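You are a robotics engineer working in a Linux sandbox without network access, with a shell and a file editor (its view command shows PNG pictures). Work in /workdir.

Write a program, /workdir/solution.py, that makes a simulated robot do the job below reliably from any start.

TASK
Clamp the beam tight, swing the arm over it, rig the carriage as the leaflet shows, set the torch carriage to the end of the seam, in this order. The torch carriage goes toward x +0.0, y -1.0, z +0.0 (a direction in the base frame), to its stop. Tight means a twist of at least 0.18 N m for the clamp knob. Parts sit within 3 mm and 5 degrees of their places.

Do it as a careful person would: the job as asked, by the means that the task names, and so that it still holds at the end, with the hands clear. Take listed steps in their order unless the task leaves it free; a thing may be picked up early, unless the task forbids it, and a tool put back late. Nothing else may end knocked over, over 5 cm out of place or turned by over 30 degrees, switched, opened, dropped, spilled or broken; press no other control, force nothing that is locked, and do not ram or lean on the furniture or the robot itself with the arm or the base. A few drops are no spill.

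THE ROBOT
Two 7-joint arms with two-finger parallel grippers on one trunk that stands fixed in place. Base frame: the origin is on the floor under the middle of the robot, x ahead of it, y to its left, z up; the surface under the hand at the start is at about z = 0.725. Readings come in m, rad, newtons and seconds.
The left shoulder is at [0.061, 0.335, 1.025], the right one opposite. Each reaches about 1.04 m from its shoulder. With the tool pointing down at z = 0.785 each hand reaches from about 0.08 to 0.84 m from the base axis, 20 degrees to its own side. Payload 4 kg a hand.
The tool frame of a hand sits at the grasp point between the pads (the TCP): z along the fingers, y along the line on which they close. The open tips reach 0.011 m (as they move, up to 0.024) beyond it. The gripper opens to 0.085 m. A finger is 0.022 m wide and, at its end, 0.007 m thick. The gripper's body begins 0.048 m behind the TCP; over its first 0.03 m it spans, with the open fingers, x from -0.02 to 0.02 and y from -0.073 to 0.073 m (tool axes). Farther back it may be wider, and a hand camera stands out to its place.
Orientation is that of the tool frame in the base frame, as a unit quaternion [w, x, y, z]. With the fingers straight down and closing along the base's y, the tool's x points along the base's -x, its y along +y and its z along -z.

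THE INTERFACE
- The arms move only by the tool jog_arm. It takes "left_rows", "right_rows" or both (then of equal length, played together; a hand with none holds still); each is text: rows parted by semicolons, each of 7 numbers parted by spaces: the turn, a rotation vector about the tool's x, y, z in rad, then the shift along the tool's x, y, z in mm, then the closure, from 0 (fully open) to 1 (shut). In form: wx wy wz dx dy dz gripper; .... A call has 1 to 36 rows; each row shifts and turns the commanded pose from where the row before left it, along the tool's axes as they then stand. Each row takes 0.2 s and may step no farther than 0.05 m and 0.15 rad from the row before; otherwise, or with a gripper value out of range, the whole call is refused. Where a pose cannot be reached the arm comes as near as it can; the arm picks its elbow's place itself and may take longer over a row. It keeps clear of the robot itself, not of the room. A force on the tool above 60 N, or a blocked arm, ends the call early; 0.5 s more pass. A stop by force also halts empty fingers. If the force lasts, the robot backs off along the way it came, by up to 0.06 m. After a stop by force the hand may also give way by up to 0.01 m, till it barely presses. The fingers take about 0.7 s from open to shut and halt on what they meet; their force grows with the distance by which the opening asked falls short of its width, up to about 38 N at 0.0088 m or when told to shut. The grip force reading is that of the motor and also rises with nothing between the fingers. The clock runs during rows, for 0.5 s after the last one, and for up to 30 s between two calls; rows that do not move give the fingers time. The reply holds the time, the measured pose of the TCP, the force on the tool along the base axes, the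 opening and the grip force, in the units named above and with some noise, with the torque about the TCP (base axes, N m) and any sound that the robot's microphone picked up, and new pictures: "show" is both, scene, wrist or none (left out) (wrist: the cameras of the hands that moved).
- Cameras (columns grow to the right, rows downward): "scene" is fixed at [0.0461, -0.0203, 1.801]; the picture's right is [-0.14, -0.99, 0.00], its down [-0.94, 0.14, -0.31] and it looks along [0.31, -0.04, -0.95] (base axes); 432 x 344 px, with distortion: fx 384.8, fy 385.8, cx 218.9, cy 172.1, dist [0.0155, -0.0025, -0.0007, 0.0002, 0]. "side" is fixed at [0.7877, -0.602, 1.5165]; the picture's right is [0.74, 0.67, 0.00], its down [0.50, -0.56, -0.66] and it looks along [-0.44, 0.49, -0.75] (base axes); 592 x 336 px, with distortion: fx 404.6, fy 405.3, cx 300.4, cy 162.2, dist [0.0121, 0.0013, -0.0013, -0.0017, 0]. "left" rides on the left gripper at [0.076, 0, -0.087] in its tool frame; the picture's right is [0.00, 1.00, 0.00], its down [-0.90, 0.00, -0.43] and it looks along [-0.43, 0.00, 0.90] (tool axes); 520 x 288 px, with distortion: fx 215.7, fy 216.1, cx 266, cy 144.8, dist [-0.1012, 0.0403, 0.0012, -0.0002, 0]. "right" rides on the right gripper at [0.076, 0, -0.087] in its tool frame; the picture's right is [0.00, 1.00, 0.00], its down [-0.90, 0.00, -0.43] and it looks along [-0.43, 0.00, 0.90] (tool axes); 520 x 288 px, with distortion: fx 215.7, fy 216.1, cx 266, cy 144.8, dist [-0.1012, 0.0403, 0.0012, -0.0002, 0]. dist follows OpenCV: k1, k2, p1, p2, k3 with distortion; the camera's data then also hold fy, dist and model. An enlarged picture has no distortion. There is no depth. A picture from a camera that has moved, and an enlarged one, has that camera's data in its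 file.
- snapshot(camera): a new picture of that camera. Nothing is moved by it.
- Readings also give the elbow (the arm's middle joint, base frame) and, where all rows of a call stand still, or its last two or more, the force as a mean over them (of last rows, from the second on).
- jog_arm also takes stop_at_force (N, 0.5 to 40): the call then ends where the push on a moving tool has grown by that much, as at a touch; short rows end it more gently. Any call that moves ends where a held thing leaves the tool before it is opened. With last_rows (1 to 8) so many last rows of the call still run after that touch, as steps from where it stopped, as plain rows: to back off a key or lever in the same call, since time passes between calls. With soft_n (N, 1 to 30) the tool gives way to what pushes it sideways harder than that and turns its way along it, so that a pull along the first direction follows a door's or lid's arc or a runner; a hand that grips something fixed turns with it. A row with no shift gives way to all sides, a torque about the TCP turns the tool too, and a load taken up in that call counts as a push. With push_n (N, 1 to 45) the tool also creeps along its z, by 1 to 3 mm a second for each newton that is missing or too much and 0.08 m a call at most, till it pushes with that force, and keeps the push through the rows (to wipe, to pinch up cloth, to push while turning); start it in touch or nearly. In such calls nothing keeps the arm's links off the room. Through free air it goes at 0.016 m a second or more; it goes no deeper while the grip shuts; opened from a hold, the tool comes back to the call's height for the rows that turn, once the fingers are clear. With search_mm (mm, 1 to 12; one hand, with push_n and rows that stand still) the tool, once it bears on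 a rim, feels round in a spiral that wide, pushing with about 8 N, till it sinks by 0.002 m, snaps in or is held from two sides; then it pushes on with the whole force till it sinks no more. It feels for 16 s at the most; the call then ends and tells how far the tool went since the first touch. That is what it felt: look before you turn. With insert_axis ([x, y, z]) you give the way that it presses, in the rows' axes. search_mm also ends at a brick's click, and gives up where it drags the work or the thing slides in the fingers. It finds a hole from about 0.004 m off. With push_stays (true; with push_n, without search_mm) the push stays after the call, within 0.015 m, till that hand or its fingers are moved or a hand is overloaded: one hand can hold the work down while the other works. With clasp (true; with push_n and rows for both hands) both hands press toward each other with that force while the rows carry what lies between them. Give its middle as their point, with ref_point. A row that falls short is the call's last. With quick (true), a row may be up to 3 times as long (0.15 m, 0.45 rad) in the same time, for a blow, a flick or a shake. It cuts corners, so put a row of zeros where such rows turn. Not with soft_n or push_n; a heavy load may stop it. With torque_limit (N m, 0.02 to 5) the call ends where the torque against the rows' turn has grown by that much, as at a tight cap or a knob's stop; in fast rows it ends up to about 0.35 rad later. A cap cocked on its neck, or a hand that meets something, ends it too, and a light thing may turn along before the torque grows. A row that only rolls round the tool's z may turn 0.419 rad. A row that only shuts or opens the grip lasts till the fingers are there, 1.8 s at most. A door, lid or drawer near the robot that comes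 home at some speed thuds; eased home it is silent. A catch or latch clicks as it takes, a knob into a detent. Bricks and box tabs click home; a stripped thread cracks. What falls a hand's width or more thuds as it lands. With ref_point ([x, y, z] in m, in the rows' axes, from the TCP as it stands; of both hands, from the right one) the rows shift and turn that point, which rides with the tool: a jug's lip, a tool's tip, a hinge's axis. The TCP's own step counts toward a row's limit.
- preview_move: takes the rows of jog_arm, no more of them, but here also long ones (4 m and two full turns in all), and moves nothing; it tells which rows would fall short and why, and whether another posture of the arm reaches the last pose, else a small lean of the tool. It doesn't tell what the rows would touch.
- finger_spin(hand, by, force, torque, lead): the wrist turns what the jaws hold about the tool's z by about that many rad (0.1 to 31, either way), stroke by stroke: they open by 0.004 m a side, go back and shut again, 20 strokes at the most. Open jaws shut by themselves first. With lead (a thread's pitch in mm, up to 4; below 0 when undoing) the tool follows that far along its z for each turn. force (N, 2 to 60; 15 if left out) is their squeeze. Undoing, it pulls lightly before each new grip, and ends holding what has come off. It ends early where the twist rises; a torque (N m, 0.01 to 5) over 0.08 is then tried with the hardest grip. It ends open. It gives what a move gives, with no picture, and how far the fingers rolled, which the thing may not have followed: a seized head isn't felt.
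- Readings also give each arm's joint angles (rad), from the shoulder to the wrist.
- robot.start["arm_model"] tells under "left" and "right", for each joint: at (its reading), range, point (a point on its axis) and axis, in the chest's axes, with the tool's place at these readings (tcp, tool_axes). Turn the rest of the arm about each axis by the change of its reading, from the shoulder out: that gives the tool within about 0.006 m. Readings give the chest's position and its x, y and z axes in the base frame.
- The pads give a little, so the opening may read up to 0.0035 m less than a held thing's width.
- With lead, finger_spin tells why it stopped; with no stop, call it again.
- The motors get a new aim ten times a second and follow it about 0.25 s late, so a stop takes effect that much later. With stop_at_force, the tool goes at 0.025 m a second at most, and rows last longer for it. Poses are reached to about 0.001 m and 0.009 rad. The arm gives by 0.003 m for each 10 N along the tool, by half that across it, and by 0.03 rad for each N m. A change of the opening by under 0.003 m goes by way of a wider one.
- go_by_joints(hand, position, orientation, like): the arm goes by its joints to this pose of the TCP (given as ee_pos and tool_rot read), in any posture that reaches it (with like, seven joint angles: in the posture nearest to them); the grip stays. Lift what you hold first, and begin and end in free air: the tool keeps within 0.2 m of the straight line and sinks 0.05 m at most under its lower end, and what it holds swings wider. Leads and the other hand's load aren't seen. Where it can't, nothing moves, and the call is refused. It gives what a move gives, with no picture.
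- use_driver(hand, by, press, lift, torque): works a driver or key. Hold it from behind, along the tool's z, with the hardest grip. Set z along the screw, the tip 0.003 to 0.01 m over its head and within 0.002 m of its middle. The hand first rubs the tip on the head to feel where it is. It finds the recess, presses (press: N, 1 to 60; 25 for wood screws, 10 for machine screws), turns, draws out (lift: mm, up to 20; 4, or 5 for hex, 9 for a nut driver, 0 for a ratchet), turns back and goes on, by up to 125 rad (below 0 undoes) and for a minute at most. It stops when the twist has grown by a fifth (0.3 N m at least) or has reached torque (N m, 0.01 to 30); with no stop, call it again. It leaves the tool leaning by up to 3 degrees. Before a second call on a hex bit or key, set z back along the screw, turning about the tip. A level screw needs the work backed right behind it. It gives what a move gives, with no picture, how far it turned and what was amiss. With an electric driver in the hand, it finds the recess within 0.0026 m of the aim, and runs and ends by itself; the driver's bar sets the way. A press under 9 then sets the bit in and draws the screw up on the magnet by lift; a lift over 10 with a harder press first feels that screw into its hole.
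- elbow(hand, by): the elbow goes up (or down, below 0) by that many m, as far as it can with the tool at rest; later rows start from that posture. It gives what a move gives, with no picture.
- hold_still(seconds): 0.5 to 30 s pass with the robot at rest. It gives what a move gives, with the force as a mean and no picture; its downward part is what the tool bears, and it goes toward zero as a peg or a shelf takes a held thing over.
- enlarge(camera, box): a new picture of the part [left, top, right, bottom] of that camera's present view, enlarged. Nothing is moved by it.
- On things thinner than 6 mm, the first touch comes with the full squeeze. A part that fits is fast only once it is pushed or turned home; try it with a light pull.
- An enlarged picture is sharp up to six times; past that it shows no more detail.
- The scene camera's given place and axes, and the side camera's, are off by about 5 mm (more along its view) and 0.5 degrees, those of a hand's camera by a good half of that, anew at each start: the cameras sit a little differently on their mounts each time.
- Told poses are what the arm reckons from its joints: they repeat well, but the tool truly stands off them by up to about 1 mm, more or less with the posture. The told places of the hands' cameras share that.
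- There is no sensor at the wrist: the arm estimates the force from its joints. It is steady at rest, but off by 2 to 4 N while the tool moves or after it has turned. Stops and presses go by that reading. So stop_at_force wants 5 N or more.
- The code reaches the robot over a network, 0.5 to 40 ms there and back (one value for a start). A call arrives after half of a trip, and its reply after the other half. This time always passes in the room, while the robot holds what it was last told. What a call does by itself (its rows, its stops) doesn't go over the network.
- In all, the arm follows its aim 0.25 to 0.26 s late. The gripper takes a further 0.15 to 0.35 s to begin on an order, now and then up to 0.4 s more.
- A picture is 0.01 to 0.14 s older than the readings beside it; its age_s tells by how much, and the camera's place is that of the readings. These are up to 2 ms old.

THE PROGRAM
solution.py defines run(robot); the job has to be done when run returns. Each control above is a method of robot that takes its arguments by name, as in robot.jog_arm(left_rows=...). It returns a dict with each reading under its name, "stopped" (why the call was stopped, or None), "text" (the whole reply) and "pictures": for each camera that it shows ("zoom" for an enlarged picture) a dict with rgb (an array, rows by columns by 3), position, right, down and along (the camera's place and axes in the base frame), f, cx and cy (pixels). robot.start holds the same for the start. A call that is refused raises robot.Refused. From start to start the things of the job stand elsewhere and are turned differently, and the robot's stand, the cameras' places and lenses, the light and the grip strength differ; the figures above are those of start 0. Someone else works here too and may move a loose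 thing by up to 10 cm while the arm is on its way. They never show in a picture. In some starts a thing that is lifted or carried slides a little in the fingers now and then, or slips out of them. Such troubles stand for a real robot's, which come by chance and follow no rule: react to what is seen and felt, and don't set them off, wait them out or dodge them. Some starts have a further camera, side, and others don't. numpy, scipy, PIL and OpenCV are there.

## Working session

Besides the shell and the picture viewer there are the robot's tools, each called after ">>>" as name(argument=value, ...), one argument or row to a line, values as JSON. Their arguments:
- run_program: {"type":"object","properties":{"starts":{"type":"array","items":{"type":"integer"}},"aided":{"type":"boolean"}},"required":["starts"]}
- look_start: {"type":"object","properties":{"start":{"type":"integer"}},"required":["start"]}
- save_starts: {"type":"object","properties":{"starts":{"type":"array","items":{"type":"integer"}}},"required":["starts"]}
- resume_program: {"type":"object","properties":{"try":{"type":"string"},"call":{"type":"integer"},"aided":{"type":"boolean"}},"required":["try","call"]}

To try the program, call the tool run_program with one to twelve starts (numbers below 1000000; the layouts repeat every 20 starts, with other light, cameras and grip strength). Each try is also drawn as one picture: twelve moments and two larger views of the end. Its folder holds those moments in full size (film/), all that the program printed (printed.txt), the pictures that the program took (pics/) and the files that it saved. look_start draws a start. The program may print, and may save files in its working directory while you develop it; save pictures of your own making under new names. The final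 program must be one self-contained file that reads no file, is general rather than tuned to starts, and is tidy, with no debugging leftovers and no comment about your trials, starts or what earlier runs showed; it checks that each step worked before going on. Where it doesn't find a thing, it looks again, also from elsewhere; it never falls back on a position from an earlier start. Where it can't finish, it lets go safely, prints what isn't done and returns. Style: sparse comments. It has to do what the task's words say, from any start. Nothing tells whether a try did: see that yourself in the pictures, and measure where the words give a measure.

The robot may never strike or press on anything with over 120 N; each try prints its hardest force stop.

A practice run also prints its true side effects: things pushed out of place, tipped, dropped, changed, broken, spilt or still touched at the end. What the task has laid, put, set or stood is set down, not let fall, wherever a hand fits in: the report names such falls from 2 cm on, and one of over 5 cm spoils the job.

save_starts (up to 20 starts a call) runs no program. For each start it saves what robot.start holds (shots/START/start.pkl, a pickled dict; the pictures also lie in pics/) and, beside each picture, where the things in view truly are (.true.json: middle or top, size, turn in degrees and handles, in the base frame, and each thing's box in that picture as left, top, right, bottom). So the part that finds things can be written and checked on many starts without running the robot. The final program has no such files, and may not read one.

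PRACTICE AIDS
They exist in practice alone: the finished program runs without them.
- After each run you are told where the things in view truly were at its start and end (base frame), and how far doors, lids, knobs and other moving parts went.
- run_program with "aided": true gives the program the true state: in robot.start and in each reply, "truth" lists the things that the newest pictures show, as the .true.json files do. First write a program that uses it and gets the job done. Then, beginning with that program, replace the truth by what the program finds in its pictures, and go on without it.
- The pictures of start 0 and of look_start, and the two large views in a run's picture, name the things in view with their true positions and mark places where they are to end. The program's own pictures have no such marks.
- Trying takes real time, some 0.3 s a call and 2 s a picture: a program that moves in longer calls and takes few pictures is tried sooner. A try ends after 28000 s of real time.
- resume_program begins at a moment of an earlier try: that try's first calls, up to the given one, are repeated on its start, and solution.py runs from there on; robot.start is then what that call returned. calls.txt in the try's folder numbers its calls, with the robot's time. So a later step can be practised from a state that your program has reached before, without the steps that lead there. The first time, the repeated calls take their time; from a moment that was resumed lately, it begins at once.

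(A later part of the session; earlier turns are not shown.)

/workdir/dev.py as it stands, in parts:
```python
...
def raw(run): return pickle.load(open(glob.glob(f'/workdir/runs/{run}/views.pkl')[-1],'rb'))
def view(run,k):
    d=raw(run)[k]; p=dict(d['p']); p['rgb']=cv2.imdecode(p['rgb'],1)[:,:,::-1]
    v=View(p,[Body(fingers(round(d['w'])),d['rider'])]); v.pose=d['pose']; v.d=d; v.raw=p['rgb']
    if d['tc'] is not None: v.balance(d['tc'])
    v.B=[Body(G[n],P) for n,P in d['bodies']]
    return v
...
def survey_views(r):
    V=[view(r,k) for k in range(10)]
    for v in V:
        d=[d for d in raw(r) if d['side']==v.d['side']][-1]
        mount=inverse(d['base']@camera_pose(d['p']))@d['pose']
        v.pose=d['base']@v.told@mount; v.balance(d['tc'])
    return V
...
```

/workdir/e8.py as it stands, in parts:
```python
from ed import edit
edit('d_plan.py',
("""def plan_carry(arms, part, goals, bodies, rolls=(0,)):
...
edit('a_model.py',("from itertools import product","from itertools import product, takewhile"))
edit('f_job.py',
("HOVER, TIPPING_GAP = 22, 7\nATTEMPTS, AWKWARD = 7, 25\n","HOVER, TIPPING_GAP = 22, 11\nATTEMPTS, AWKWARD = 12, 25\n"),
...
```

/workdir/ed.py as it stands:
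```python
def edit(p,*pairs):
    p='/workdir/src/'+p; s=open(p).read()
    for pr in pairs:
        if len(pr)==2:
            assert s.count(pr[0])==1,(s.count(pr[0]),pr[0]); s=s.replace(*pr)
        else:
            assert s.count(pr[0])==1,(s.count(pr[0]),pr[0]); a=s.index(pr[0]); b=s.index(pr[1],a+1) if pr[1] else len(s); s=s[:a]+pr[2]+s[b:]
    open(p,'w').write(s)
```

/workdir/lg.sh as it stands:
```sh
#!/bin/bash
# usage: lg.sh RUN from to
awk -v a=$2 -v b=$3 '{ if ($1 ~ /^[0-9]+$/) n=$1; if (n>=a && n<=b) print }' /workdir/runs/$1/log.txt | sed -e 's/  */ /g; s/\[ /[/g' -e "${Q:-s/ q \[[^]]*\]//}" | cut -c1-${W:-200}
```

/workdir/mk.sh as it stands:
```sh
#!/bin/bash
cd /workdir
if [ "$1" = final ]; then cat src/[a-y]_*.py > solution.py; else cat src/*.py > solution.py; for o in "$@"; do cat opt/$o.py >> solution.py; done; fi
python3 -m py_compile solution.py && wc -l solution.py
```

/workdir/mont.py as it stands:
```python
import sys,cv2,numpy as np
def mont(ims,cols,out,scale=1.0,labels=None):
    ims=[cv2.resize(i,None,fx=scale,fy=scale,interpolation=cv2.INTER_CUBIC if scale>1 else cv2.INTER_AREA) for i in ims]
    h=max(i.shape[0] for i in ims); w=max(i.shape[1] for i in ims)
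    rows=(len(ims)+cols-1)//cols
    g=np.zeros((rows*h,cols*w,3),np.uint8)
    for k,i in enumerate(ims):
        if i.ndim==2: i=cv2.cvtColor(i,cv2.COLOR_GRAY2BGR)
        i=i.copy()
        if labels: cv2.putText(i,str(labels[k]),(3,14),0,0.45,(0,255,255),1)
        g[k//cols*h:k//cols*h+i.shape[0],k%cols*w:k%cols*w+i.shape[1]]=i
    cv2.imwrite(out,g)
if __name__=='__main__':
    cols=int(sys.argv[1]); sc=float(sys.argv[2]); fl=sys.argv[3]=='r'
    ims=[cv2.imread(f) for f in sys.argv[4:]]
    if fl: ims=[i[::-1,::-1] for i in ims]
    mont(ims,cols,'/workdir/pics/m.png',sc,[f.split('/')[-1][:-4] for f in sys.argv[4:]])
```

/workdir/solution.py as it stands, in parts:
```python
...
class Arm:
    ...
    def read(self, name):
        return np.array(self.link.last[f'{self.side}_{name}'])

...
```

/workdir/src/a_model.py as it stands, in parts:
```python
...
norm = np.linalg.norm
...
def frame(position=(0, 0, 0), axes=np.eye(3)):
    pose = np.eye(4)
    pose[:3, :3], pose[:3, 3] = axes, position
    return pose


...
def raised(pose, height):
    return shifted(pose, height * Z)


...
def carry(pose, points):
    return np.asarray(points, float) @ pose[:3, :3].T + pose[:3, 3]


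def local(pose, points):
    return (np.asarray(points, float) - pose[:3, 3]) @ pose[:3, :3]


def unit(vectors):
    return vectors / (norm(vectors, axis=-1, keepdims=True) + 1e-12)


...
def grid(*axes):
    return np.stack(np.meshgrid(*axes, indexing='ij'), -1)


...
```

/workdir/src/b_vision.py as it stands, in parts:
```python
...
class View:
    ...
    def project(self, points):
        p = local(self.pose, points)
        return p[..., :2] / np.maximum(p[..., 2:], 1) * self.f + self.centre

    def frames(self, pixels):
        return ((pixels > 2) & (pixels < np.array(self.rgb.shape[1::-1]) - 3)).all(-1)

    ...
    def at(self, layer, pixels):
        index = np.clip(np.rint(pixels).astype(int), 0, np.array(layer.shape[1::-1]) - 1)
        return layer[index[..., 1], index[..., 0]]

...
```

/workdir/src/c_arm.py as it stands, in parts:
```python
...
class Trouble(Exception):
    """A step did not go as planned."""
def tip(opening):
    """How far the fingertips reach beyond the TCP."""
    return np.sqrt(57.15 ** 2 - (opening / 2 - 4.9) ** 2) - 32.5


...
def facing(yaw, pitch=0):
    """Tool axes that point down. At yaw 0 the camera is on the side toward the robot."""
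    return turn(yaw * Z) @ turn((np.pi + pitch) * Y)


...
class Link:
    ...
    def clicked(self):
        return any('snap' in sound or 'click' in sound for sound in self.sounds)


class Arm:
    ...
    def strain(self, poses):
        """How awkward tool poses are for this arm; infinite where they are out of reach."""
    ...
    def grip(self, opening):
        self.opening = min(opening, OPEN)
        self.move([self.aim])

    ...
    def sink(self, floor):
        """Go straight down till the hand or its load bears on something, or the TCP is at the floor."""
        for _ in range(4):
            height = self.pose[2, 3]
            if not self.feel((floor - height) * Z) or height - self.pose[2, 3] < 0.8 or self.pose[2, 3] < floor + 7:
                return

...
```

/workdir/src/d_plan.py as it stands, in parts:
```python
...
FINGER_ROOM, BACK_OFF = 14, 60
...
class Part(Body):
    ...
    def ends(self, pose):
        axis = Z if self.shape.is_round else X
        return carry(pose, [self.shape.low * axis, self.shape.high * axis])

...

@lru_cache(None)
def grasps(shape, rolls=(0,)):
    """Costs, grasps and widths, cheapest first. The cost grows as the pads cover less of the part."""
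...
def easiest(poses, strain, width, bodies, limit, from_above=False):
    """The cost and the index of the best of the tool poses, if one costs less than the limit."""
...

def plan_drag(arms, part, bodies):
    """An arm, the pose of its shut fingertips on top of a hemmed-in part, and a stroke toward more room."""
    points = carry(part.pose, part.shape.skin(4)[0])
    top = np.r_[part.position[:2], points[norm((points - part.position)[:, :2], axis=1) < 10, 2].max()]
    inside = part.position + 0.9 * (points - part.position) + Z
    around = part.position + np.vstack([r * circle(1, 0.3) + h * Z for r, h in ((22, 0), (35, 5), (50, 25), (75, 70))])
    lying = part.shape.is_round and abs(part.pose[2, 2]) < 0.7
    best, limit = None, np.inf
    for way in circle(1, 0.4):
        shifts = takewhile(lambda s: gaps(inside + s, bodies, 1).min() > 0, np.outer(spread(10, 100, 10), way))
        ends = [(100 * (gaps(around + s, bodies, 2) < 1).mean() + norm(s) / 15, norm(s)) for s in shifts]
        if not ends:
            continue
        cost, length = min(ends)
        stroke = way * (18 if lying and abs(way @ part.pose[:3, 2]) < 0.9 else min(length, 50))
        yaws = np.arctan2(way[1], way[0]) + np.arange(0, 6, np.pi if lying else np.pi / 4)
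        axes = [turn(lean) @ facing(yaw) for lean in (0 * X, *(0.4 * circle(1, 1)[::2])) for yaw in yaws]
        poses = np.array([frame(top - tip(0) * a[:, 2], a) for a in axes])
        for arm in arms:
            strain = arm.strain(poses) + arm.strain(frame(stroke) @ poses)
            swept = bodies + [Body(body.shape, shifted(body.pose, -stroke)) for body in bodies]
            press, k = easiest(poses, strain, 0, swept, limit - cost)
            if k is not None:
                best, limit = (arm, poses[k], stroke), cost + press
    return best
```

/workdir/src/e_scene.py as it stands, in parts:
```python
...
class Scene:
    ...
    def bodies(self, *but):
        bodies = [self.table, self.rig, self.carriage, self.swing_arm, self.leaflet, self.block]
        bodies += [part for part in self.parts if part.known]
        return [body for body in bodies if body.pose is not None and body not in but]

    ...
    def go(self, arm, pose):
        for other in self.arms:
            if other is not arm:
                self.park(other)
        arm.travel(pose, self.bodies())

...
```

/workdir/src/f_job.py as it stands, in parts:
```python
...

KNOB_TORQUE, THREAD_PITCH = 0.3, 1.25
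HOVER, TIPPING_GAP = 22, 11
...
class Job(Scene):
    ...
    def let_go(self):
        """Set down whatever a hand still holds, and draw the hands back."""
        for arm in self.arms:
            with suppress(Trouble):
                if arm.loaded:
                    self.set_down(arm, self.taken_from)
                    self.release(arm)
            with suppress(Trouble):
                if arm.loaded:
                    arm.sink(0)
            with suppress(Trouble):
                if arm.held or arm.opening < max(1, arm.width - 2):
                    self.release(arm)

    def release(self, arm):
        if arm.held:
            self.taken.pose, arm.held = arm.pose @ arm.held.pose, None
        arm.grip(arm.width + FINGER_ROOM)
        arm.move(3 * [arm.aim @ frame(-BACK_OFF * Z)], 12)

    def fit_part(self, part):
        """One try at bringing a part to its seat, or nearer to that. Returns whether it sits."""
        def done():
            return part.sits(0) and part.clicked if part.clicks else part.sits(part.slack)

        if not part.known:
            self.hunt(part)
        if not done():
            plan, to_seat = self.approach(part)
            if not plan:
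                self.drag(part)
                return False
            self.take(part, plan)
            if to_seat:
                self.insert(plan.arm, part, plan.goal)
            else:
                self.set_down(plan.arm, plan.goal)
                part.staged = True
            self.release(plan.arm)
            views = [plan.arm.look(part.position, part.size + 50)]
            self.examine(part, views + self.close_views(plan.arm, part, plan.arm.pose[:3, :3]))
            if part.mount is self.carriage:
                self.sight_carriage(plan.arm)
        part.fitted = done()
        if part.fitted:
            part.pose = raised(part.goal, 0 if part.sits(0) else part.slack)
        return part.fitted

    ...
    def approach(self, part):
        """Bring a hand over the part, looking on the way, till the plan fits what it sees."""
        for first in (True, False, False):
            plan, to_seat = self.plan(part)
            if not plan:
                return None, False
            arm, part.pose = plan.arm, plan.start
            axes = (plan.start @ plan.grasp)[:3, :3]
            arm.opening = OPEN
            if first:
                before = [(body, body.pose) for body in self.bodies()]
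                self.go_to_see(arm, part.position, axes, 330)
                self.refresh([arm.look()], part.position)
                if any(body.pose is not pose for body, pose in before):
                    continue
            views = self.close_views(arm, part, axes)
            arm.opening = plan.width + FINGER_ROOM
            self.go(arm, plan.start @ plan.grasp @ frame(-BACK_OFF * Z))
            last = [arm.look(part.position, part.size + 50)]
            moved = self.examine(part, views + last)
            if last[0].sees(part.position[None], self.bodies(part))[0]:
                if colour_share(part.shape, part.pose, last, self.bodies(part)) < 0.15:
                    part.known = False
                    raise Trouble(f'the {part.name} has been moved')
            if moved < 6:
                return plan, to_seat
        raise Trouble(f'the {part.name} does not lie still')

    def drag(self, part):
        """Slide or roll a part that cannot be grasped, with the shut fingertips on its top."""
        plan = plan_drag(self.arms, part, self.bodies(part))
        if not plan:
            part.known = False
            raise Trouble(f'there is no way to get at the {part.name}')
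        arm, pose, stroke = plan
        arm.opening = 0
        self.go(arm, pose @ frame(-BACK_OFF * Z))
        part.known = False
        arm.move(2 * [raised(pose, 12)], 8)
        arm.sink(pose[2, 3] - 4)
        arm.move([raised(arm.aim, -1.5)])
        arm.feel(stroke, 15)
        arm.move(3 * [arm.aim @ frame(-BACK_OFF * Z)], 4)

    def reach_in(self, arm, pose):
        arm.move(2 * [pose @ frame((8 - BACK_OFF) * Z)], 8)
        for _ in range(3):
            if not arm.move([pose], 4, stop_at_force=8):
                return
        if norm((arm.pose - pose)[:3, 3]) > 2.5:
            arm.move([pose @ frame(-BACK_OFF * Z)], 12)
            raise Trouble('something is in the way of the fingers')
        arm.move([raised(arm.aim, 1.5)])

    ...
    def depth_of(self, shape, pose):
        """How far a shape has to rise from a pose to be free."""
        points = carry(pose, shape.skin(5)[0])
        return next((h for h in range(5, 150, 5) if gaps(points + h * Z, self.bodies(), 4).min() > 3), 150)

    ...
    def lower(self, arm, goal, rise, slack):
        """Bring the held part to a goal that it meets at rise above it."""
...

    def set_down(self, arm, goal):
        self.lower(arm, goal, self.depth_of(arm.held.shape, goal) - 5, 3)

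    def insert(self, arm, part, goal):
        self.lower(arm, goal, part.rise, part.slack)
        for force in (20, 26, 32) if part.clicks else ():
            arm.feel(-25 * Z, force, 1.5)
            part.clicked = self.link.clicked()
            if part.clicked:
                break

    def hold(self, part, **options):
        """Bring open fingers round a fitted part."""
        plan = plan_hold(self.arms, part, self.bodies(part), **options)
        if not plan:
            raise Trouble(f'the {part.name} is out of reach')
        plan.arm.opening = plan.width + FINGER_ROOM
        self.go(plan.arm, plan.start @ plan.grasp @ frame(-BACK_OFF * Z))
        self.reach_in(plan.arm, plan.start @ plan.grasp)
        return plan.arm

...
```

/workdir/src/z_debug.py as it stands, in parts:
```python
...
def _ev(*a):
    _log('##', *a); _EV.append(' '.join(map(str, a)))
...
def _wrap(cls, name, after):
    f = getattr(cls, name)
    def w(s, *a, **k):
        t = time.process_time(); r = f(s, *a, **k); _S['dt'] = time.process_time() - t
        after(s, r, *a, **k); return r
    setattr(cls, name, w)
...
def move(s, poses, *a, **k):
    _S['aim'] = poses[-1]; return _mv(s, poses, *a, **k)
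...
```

```bash
cd /workdir && grep -n 'heard' runs/025_start224/log.txt | sed -e 's/  */ /g; s/ e\[.*{/ /' | cut -c1-150; W=165 ./lg.sh 025_start224 516 521; W=165 ./lg.sh 025_start224 542 546
```

```text
324: 335 783.9 l swing_over [ -8.3 111.1 155.4] y176 l0 'stopped': "stopped in row 13 (left hand): TOUCH", 'heard': 'click'}
426: 439 922.5 l grip/release/fit_part [ 60.5 170.2 113.4] y-120 l0 'heard': 'snap'}
450: 465 951.9 l take/fit_part [ 61.7 170.6 136.6] y120 l0 'heard': 'pop'}
502: 519 1022.5 l grip/release/fit_part [ 60.5 169.3 112.2] y120 l0 'heard': 'snap'}
526: 545 1052.8 l take/fit_part [ 61.4 170.8 134.8] y120 l0 'heard': 'pop'}
534: 553 1061.4 l feel/sink/lower [ 60.7 169.4 114.5] y120 l0 'stopped': "stopped in row 6 (left hand): TOUCH", 'heard': 'snap'}
574: 594 1118.8 l feel/insert/fit_part [60.4 65.2 89.5] y-90 l8 'stopped': "stopped in row 11 (left hand): TOUCH", 'heard': 'snap'}
608: 629 1171.0 l feel/sink/lower [-49.2 109.6 179.4] y135 l1 F [ 0.4 -0.1 -2.3] w26.7 q [ 0.4 0.3 0.2 2.0 -0.1 0.8 0.7] {'stopped': "stopped in row 3
 516 1015.0 l feel/insert/fit_part [60.7 169.5 112.5] y120 l0 e[-0.2 -0.3 22.0] r[-1 -1 1] F [-0.1 1.3 0.3] w23.7 {'stopped': "stopped in row 10 (left hand): TOUCH"}
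 517 1017.6 l feel/insert/fit_part [61.3 169.6 113.5] y120 l0 e[0.5 -0.1 26.0] r[-2 -3 1] F [-1.9 -0.2 3.5] w23.7 {'stopped': "stopped in row 10 (left hand): TOUCH"}
 518 1020.7 l feel/insert/fit_part [60.6 169.3 112.2] y120 l0 e[-0.4 -0.4 24.3] r[-2 1 1] F [-1.7 -0.6 4.7] w23.7 {'stopped': "stopped in row 13 (left hand): TOUCH"}
 519 1022.5 l grip/release/fit_part [60.5 169.3 112.2] y120 l0 e[-0.4 -0.2 -0.0] r[1 0 0] F [0.5 -1.0 -0.3] w37.5 {'heard': 'snap'}
 520 1024.5 l release/fit_part [61.0 169.8 171.9] y120 l0 e[0.3 0.3 -0.3] r[0 0 0] F [-0.3 -3.2 -0.4] w37.5 
 521 view 94 fit_part
 542 1047.0 l reach_in/take/fit_part [61.4 169.9 165.8] y120 l0 e[0.7 -0.7 0.0] r[3 1 -1] F [0.5 -2.1 -3.1] w38.1 
 543 1050.3 l reach_in/take/fit_part [61.2 170.6 114.3] y120 l0 e[0.5 -0.0 0.5] r[3 1 -1] F [-1.8 -0.2 3.5] w38.1 
 544 1051.4 l grip/take/fit_part [60.4 169.9 114.3] y120 l1 e[-0.5 -0.7 0.3] r[-10 5 -1] F [-3.4 -1.8 3.5] w23.7 
 545 1052.8 l take/fit_part [61.4 170.8 134.8] y120 l0 e[0.6 0.3 -0.3] r[-5 2 0] F [-1.1 0.6 2.6] w23.7 {'heard': 'pop'}
```

```bash
cd /workdir && cat > e10.py <<'E'
from ed import edit
edit('f_job.py',
("""                self.set_down(plan.arm, plan.goal)
                part.staged = True
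            self.release(plan.arm)
""","""                self.set_down(plan.arm, plan.goal)
                part.staged = True
"""),
("""                    self.set_down(arm, self.taken_from)
                    self.release(arm)
""","""                    self.set_down(arm, self.taken_from)
"""),
("""        arm.grip(arm.width + FINGER_ROOM)
        arm.move(3 * [arm.aim @ frame(-BACK_OFF * Z)], 12)
""","""        arm.grip(arm.width + FINGER_ROOM)
        arm.move(3 * [drawn_back(arm.aim)], 12)
"""),
("""    def drag(self, part):""","""    def reach_in""",'''    def touch_top(self, arm, pose):
        arm.opening = 0
        self.go(arm, drawn_back(pose))
        arm.move(2 * [raised(pose, 12)], 8)
        arm.sink(pose[2, 3] - 4)

    def drag(self, part):
        """Slide or roll a part that cannot be grasped, with the shut fingertips on its top."""
        plan = plan_drag(self.arms, part, self.bodies(part))
        try:
            if not plan:
                raise Trouble(f'there is no way to get at the {part.name}')
            arm, pose, stroke = plan
            self.touch_top(arm, pose)
        finally:
            part.known = False
        arm.move([raised(arm.aim, -1.5)])
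        arm.feel(stroke, 15)
        arm.move(3 * [drawn_back(arm.aim)], 4)

'''),
("""    def set_down(self, arm, goal):""","""    def hold(self""",'''    def set_down(self, arm, goal):
        self.lower(arm, goal, self.depth_of(arm.held.shape, goal) - 5, 3)
        self.release(arm)

    def insert(self, arm, part, goal):
        self.lower(arm, goal, part.rise, part.slack)
        if part.clicks:
            arm.feel(-25 * Z, PRESS_FORCE, 1.5)
        self.release(arm)
        if part.clicks and not self.link.clicked():
            self.touch_top(arm, plan_press(arm, part, self.bodies(part)))
            arm.feel(-25 * Z, 1.5 * PRESS_FORCE, 1.5)
            self.release(arm)
        part.clicked = self.link.clicked()

'''),
("KNOB_TORQUE, THREAD_PITCH = 0.3, 1.25","KNOB_TORQUE, THREAD_PITCH, PRESS_FORCE = 0.3, 1.25, 20"),
("self.go(arm, plan.start @ plan.grasp @ frame(-BACK_OFF * Z))","self.go(arm, drawn_back(plan.start @ plan.grasp))"),
("self.go(plan.arm, plan.start @ plan.grasp @ frame(-BACK_OFF * Z))","self.go(plan.arm, drawn_back(plan.start @ plan.grasp))"),
("arm.move(2 * [pose @ frame((8 - BACK_OFF) * Z)], 8)","arm.move(2 * [drawn_back(pose, BACK_OFF - 8)], 8)"),
("arm.move([pose @ frame(-BACK_OFF * Z)], 12)","arm.move([drawn_back(pose)], 12)"),
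)
edit('d_plan.py',
("""@lru_cache(None)
def grasps(""",'''def drawn_back(pose, distance=BACK_OFF):
    return pose @ frame(-distance * Z)


@lru_cache(None)
def grasps('''),
("def plan_drag(",'''def plan_press(arm, part, bodies):
    """The pose of shut fingertips on top of a part that rests on its seat."""
    top = part.ends(raised(part.goal, part.slack))[1]
    poses = np.array([frame(top + tip(0) * Z, facing(yaw)) for yaw in np.arange(24) * np.pi / 12])
    k = easiest(poses, arm.strain(poses), 0, bodies, np.inf)[1]
    if k is None:
        raise Trouble(f'there is no room to press the {part.name} home')
    return poses[k]


def plan_drag('''))
E
python3 e10.py && cat > opt/press.py <<'E'
_ins = Job.insert
def _insert(s, arm, part, goal):
    real = arm.feel
    def feel(shift, force=7, step=2.5):
        return True if force == PRESS_FORCE else real(shift, force, step)
    arm.feel = feel
    try: _ins(s, arm, part, goal)
    finally: del arm.feel
Job.insert = _insert
_wrap(Job, 'touch_top', lambda s, r, *a: _ev('touch', s.taken.name))
_st = Job.steps
Job.steps = lambda s: _st(s)[5:]
E
./mk.sh press
```

```text
1736 solution.py
```

>>> run_program(
  starts=[224,202,229],
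  aided=true,
)

```text
start 224: the program ran to its end; ended at 503 s after 350 calls; force stops 0; side effects: none; picture: runs/026_start224/film.png
truly, at the start (base frame, m): short tacked beam middle [0.29, 0.253, 0.737], turned -100.0 degrees; clamp strap middle [0.427, 0.455, 0.731], turned 3.0 degrees; clamp strap middle [0.314, -0.169, 0.731], turned -148.0 degrees; brake disc middle [0.529, 0.56, 0.73], turned 106.0 degrees; mini wire spool middle [0.588, 0.213, 0.738], turned 166.0 degrees; clamp knob middle [0.364, 0.615, 0.733], turned -4.0 degrees; clamp knob middle [0.379, -0.139, 0.733], turned -10.0 degrees; machine torch middle [0.488, -0.181, 0.798], turned -92.0 degrees; push handle middle [0.486, -0.246, 0.835], turned -92.0 degrees; spool cap middle [0.543, 0.451, 0.733], turned -85.0 degrees; torch carriage middle [0.511, 0.275, 0.767], slid to 0.0 (shut 0.0, open 0.22); swing arm middle [0.511, 0.215, 0.861], turned to 0.0 degrees (shut 0.0, open 90.0); torch block middle [0.487, -0.211, 0.771], turned -92.0 degrees; seam rig leaflet middle [0.786, 0.211, 0.858], turned -81.0 degrees
truly, at the end (base frame, m): short tacked beam middle [0.29, 0.253, 0.737], turned -100.0 degrees; clamp strap middle [0.427, 0.455, 0.731], turned 3.0 degrees; clamp strap middle [0.314, -0.169, 0.731], turned -148.0 degrees; brake disc middle [0.511, 0.1, 0.782], turned 140.0 degrees; mini wire spool middle [0.511, 0.1, 0.8], turned -123.0 degrees; clamp knob middle [0.364, 0.615, 0.733], turned -4.0 degrees; clamp knob middle [0.379, -0.139, 0.733], turned -10.0 degrees; machine torch middle [0.401, 0.04, 0.85], turned -90.0 degrees; push handle middle [0.511, -0.004, 0.796], turned 49.0 degrees; spool cap middle [0.511, 0.1, 0.821], turned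 -37.0 degrees; torch carriage middle [0.511, 0.055, 0.767], slid to 0.22 (shut 0.0, open 0.22)
truly, parts that move: torch carriage slides from 0 (shut) to 220 (open) mm: 0 at the start, 0 to 220 on the way, 220 at the end; swing arm turns from 0 (shut) to 90 (open) degrees: 0 at the start, 0 to 90 on the way, 90 at the end
t=503 real=337 cpu=52 touch spool cap | touch push handle

start 202: the program ran to its end; ended at 540 s after 384 calls; force stops 0; side effects: none; picture: runs/026_start202/film.png
truly, at the start (base frame, m): short tacked beam middle [0.345, 0.177, 0.737], turned -92.0 degrees; clamp strap middle [0.625, 0.454, 0.731], turned -159.0 degrees; clamp strap middle [0.683, 0.063, 0.731], turned 54.0 degrees; brake disc middle [0.488, 0.456, 0.73], turned 77.0 degrees; mini wire spool middle [0.697, 0.446, 0.738], turned 178.0 degrees; clamp knob middle [0.425, 0.48, 0.733], turned -107.0 degrees; clamp knob middle [0.398, -0.164, 0.733], turned -8.0 degrees; machine torch middle [0.679, -0.144, 0.798], turned -122.0 degrees; push handle middle [0.644, -0.199, 0.835], turned -122.0 degrees; spool cap middle [0.438, 0.398, 0.733], turned 58.0 degrees; torch carriage middle [0.561, 0.225, 0.767], slid to 0.0 (shut 0.0, open 0.22); swing arm middle [0.561, 0.165, 0.861], turned to 0.0 degrees (shut 0.0, open 90.0); torch block middle [0.663, -0.17, 0.771], turned -122.0 degrees
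truly, at the end (base frame, m): short tacked beam middle [0.345, 0.177, 0.737], turned -92.0 degrees; clamp strap middle [0.625, 0.454, 0.731], turned -159.0 degrees; clamp strap middle [0.683, 0.063, 0.731], turned 54.0 degrees; brake disc middle [0.561, 0.05, 0.782], turned 126.0 degrees; mini wire spool middle [0.561, 0.05, 0.8], turned -125.0 degrees; clamp knob middle [0.425, 0.48, 0.733], turned -107.0 degrees; clamp knob middle [0.398, -0.164, 0.733], turned -8.0 degrees; machine torch middle [0.451, -0.01, 0.85], turned -90.0 degrees; push handle middle [0.561, -0.054, 0.795], turned -44.0 degrees; spool cap middle [0.561, 0.05, 0.821], turned -3.0 degrees; torch carriage middle [0.561, 0.005, 0.767], slid to 0.22 (shut 0.0, open 0.22)
truly, parts that move: torch carriage slides from 0 (shut) to 220 (open) mm: 0 at the start, 0 to 220 on the way, 220 at the end; swing arm turns from 0 (shut) to 90 (open) degrees: 0 at the start, 0 to 90 on the way, 90 at the end
t=540 real=360 cpu=55 257 TROUBLE there is no room to press the push handle home | touch push handle | search torch

start 229: the program ran to its end; ended at 594 s after 425 calls; force stops 0; side effects: none; picture: runs/026_start229/film.png
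truly, at the start (base frame, m): short tacked beam middle [0.565, 0.115, 0.737], turned 99.0 degrees; clamp strap middle [0.246, 0.446, 0.731], turned 37.0 degrees; clamp strap middle [0.341, -0.394, 0.731], turned -82.0 degrees; brake disc middle [0.339, 0.393, 0.73], turned 114.0 degrees; mini wire spool middle [0.531, 0.352, 0.738], turned -8.0 degrees; clamp knob middle [0.378, 0.321, 0.733], turned 14.0 degrees; clamp knob middle [0.221, 0.086, 0.733], turned -155.0 degrees; machine torch middle [0.521, -0.281, 0.798], turned -65.0 degrees; push handle middle [0.549, -0.339, 0.835], turned -65.0 degrees; spool cap middle [0.322, 0.304, 0.733], turned -175.0 degrees; torch carriage middle [0.461, 0.125, 0.767], slid to 0.0 (shut 0.0, open 0.22); swing arm middle [0.461, 0.065, 0.861], turned to 0.0 degrees (shut 0.0, open 90.0); torch block middle [0.534, -0.308, 0.771], turned -65.0 degrees; seam rig leaflet middle [0.745, 0.057, 0.858], turned -84.0 degrees
truly, at the end (base frame, m): short tacked beam middle [0.565, 0.115, 0.737], turned 99.0 degrees; clamp strap middle [0.246, 0.446, 0.731], turned 37.0 degrees; clamp strap middle [0.341, -0.394, 0.731], turned -82.0 degrees; brake disc middle [0.461, -0.05, 0.782], turned 160.0 degrees; mini wire spool middle [0.461, -0.05, 0.8], turned 64.0 degrees; clamp knob middle [0.378, 0.321, 0.733], turned 14.0 degrees; clamp knob middle [0.221, 0.086, 0.733], turned -155.0 degrees; machine torch middle [0.351, -0.11, 0.85], turned -60.0 degrees; push handle middle [0.461, -0.154, 0.795], turned 31.0 degrees; spool cap middle [0.461, -0.05, 0.821], turned -125.0 degrees; torch carriage middle [0.461, -0.095, 0.767], slid to 0.22 (shut 0.0, open 0.22); torch block middle [0.534, -0.308, 0.771], turned -65.0 degrees
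truly, parts that move: torch carriage slides from 0 (shut) to 220 (open) mm: 0 at the start, 0 to 220 on the way, 220 at the end; swing arm turns from 0 (shut) to 90 (open) degrees: 0 at the start, 0 to 90 on the way, 90 at the end
t=594 real=397 cpu=78 227 TROUBLE the fingers did not close on the wire spool | touch push handle
```

```bash
cd /workdir && ls shots | head -30 | tr '\n' ' '; ls pics | tr '\n' ' '; cat > t26.py <<'E'
from dev import *
runs=['025_start%d'%k for k in (220,221,222)]+['023_start223']+['025_start%d'%k for k in range(224,232)]+['023_start%d'%k for k in range(212,220)]
ims=[]
for r in runs:
    R=raw(r); P=[p for n,p in R[-1]['bodies'] if n=='LEAFLET'][0]
    g=carry(P,grid(np.arange(325,0,-1.4),np.arange(210,-210,-1.4),[0]).reshape(-1,3)); H,W=233,300
    best=np.zeros(len(g)); out=np.zeros((len(g),3))
    sub=g[::97]
    sc=[]
    for k,d in enumerate(R):
        p=local(d['pose'],sub); u=p[:,:2]/np.maximum(p[:,2:],1)*d['p']['f']+[d['p']['cx'],d['p']['cy']]
        im=cv2.imdecode(d['p']['rgb'],cv2.IMREAD_REDUCED_GRAYSCALE_8)
        sc.append(((u>0)&(u<np.array(im.shape[::-1])*8)).all(1).mean())
    for k in np.argsort(sc)[-5:]:
        v=view(r,k); u=v.project(g); ok=v.frames(u)
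        out[ok]=v.at(v.raw,u[ok])
    ims.append(np.ascontiguousarray(out.reshape(H,W,3)[:,:,::-1].astype(np.uint8)))
mont(ims,5,'pics/m.png',1,[r[-3:] for r in runs])
E
python3 t26.py
```

```text
0 1 10 11 12 13 14 15 16 17 18 19 2 26 3 4 5 6 7 8 9 leaflets.png m.png m2.png scenes.png 
```

View /workdir/pics/m.png

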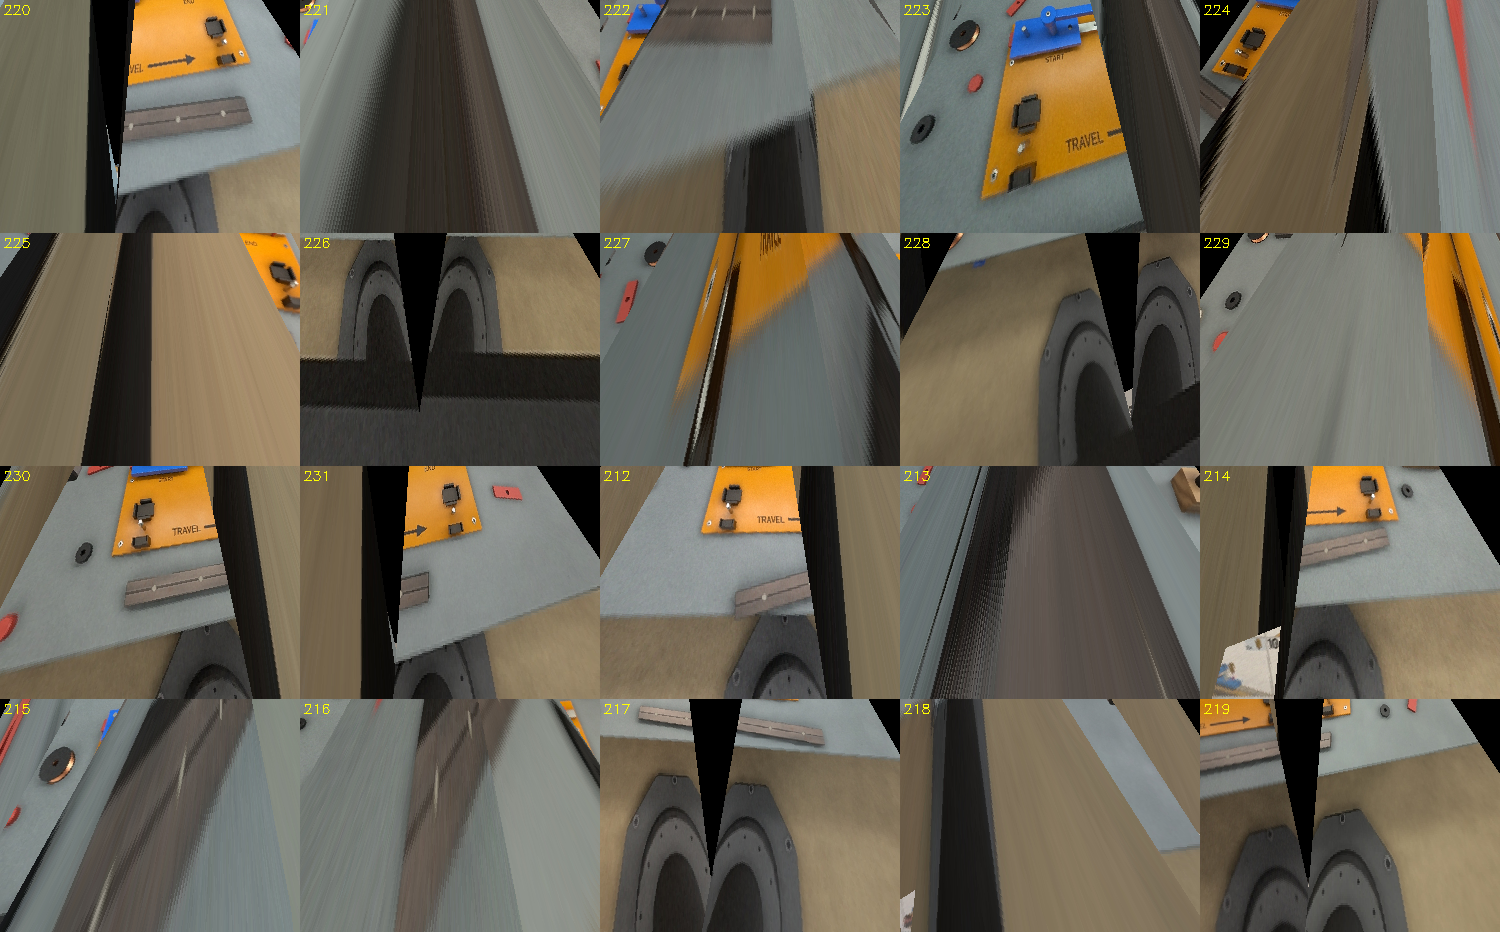

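View /workdir/pics/leaflets.png

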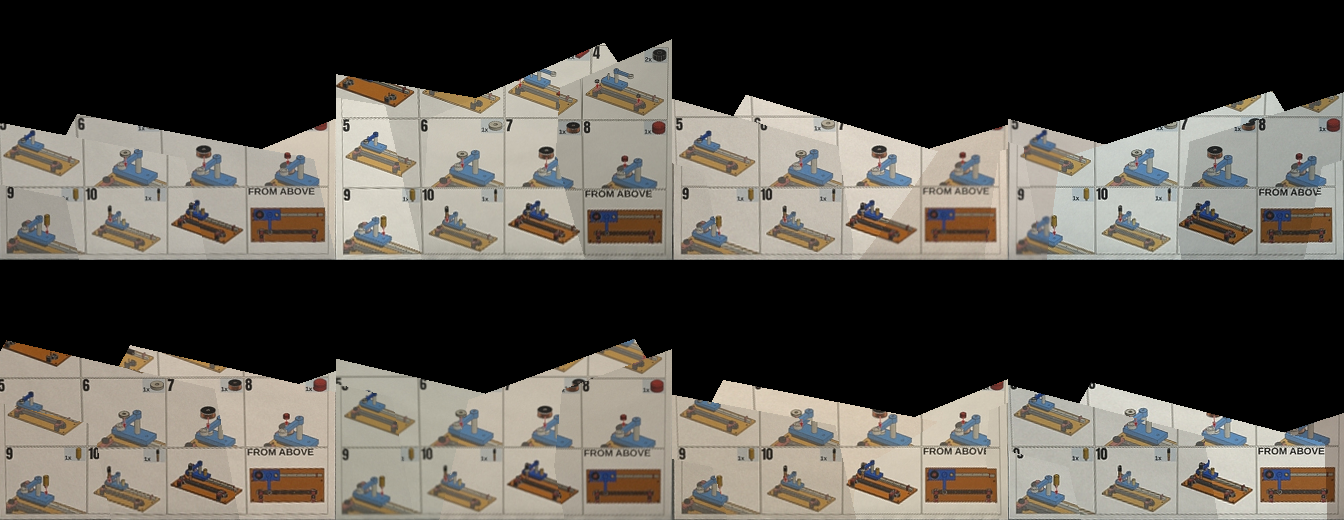

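```bash
cd /workdir && cat > t26.py <<'E'
from dev import *
runs=['025_start%d'%k for k in (220,221,222)]+['023_start223']+['025_start%d'%k for k in range(224,232)]+['023_start%d'%k for k in range(212,220)]
ims=[]
for r in runs:
    R=raw(r); P=[p for n,p in R[-1]['bodies'] if n=='LEAFLET'][0]
    g=carry(P,grid(np.arange(189,0,-1.4)[:135],np.arange(210,-210,-1.4)[:300],[0]).reshape(-1,3)); H,W=135,300
    out=np.zeros((len(g),3)); best=np.zeros(len(g))
    for v in survey_views(r):
        u=v.project(g); s=(unit(v.eye-g)@P[:3,2])/norm(v.eye-g,axis=1); ok=v.frames(u)&(s>best)
        out[ok]=v.at(v.raw,u[ok]); best[ok]=s[ok]
    ims.append(np.ascontiguousarray(out.reshape(H,W,3)[:,:,::-1].astype(np.uint8)))
mont(ims,5,'pics/m.png',1,[r[-3:] for r in runs])
E
python3 t26.py
```

```text
(no output)
```

View /workdir/pics/m.png

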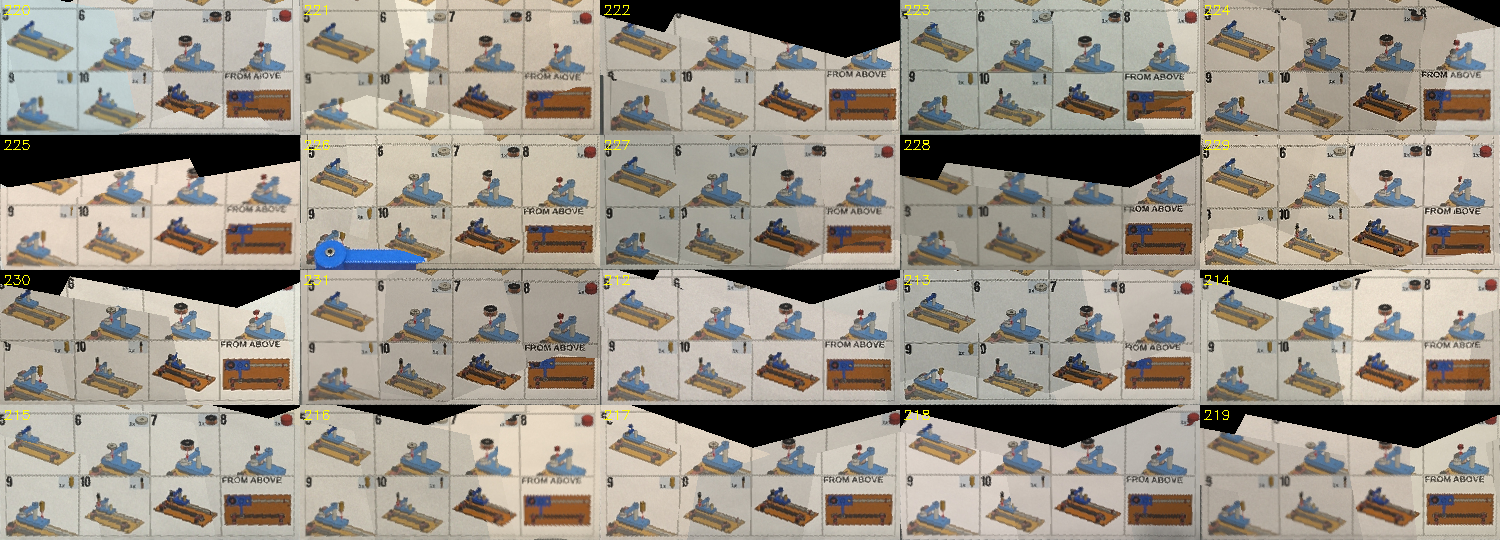

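```bash
cd /workdir && ./mk.sh final && (python3 -m pyflakes solution.py 2>&1 | head); awk 'length>120{print FILENAME": "FNR}' src/[a-y]*.py; python3 - <<'E'
import ast,re,collections
s=open('solution.py').read(); t=ast.parse(s)
words=collections.Counter(re.findall(r'\w+',s))
for n in ast.walk(t):
    if isinstance(n,(ast.FunctionDef,ast.ClassDef)) and words[n.name]<2: print('unused def',n.name)
    if isinstance(n,ast.Attribute) and isinstance(n.ctx,ast.Store):
        if not any(isinstance(m,ast.Attribute) and m.attr==n.attr and isinstance(m.ctx,ast.Load) for m in ast.walk(t)): print('unread attr',n.attr)
loads={n.id for n in ast.walk(t) if isinstance(n,ast.Name) and isinstance(n.ctx,ast.Load)}
for n in t.body:
    if isinstance(n,ast.Assign):
        for m in ast.walk(n):
            if isinstance(m,ast.Name) and isinstance(m.ctx,ast.Store) and m.id not in loads: print('unused global',m.id)
for f in ast.walk(t):
    if isinstance(f,ast.FunctionDef):
        L={n.id for n in ast.walk(f) if isinstance(n,ast.Name) and isinstance(n.ctx,ast.Load)}
        S={n.id for n in ast.walk(f) if isinstance(n,ast.Name) and isinstance(n.ctx,ast.Store)}|{a.arg for a in f.args.args}
        u=S-L-{'_','self'}
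        if u: print('unused local',f.name,u)
E
grep -n '#' solution.py | grep -v -- '-----' ; grep -n -i -e 'print(' -e 'open(' -e 'truth' solution.py; ./mk.sh
```

```text
1630 solution.py
python3.13: No module named pyflakes
98:# Ranges of brightness, red against green and green against blue, with the table as neutral.
271:# A part's frame lies in the middle of what the fingers hold. They close along its y; z is up.
889:# The grasp is the tool's pose in the part's frame; start and goal are the part's poses.
1625:        print(f'Stopped because {trouble}. Not done: {"; ".join(step[0] for step in steps)}.')
1630:            print(f'The {arm.side} hand is not parked: {trouble}.')
1724 solution.py
```

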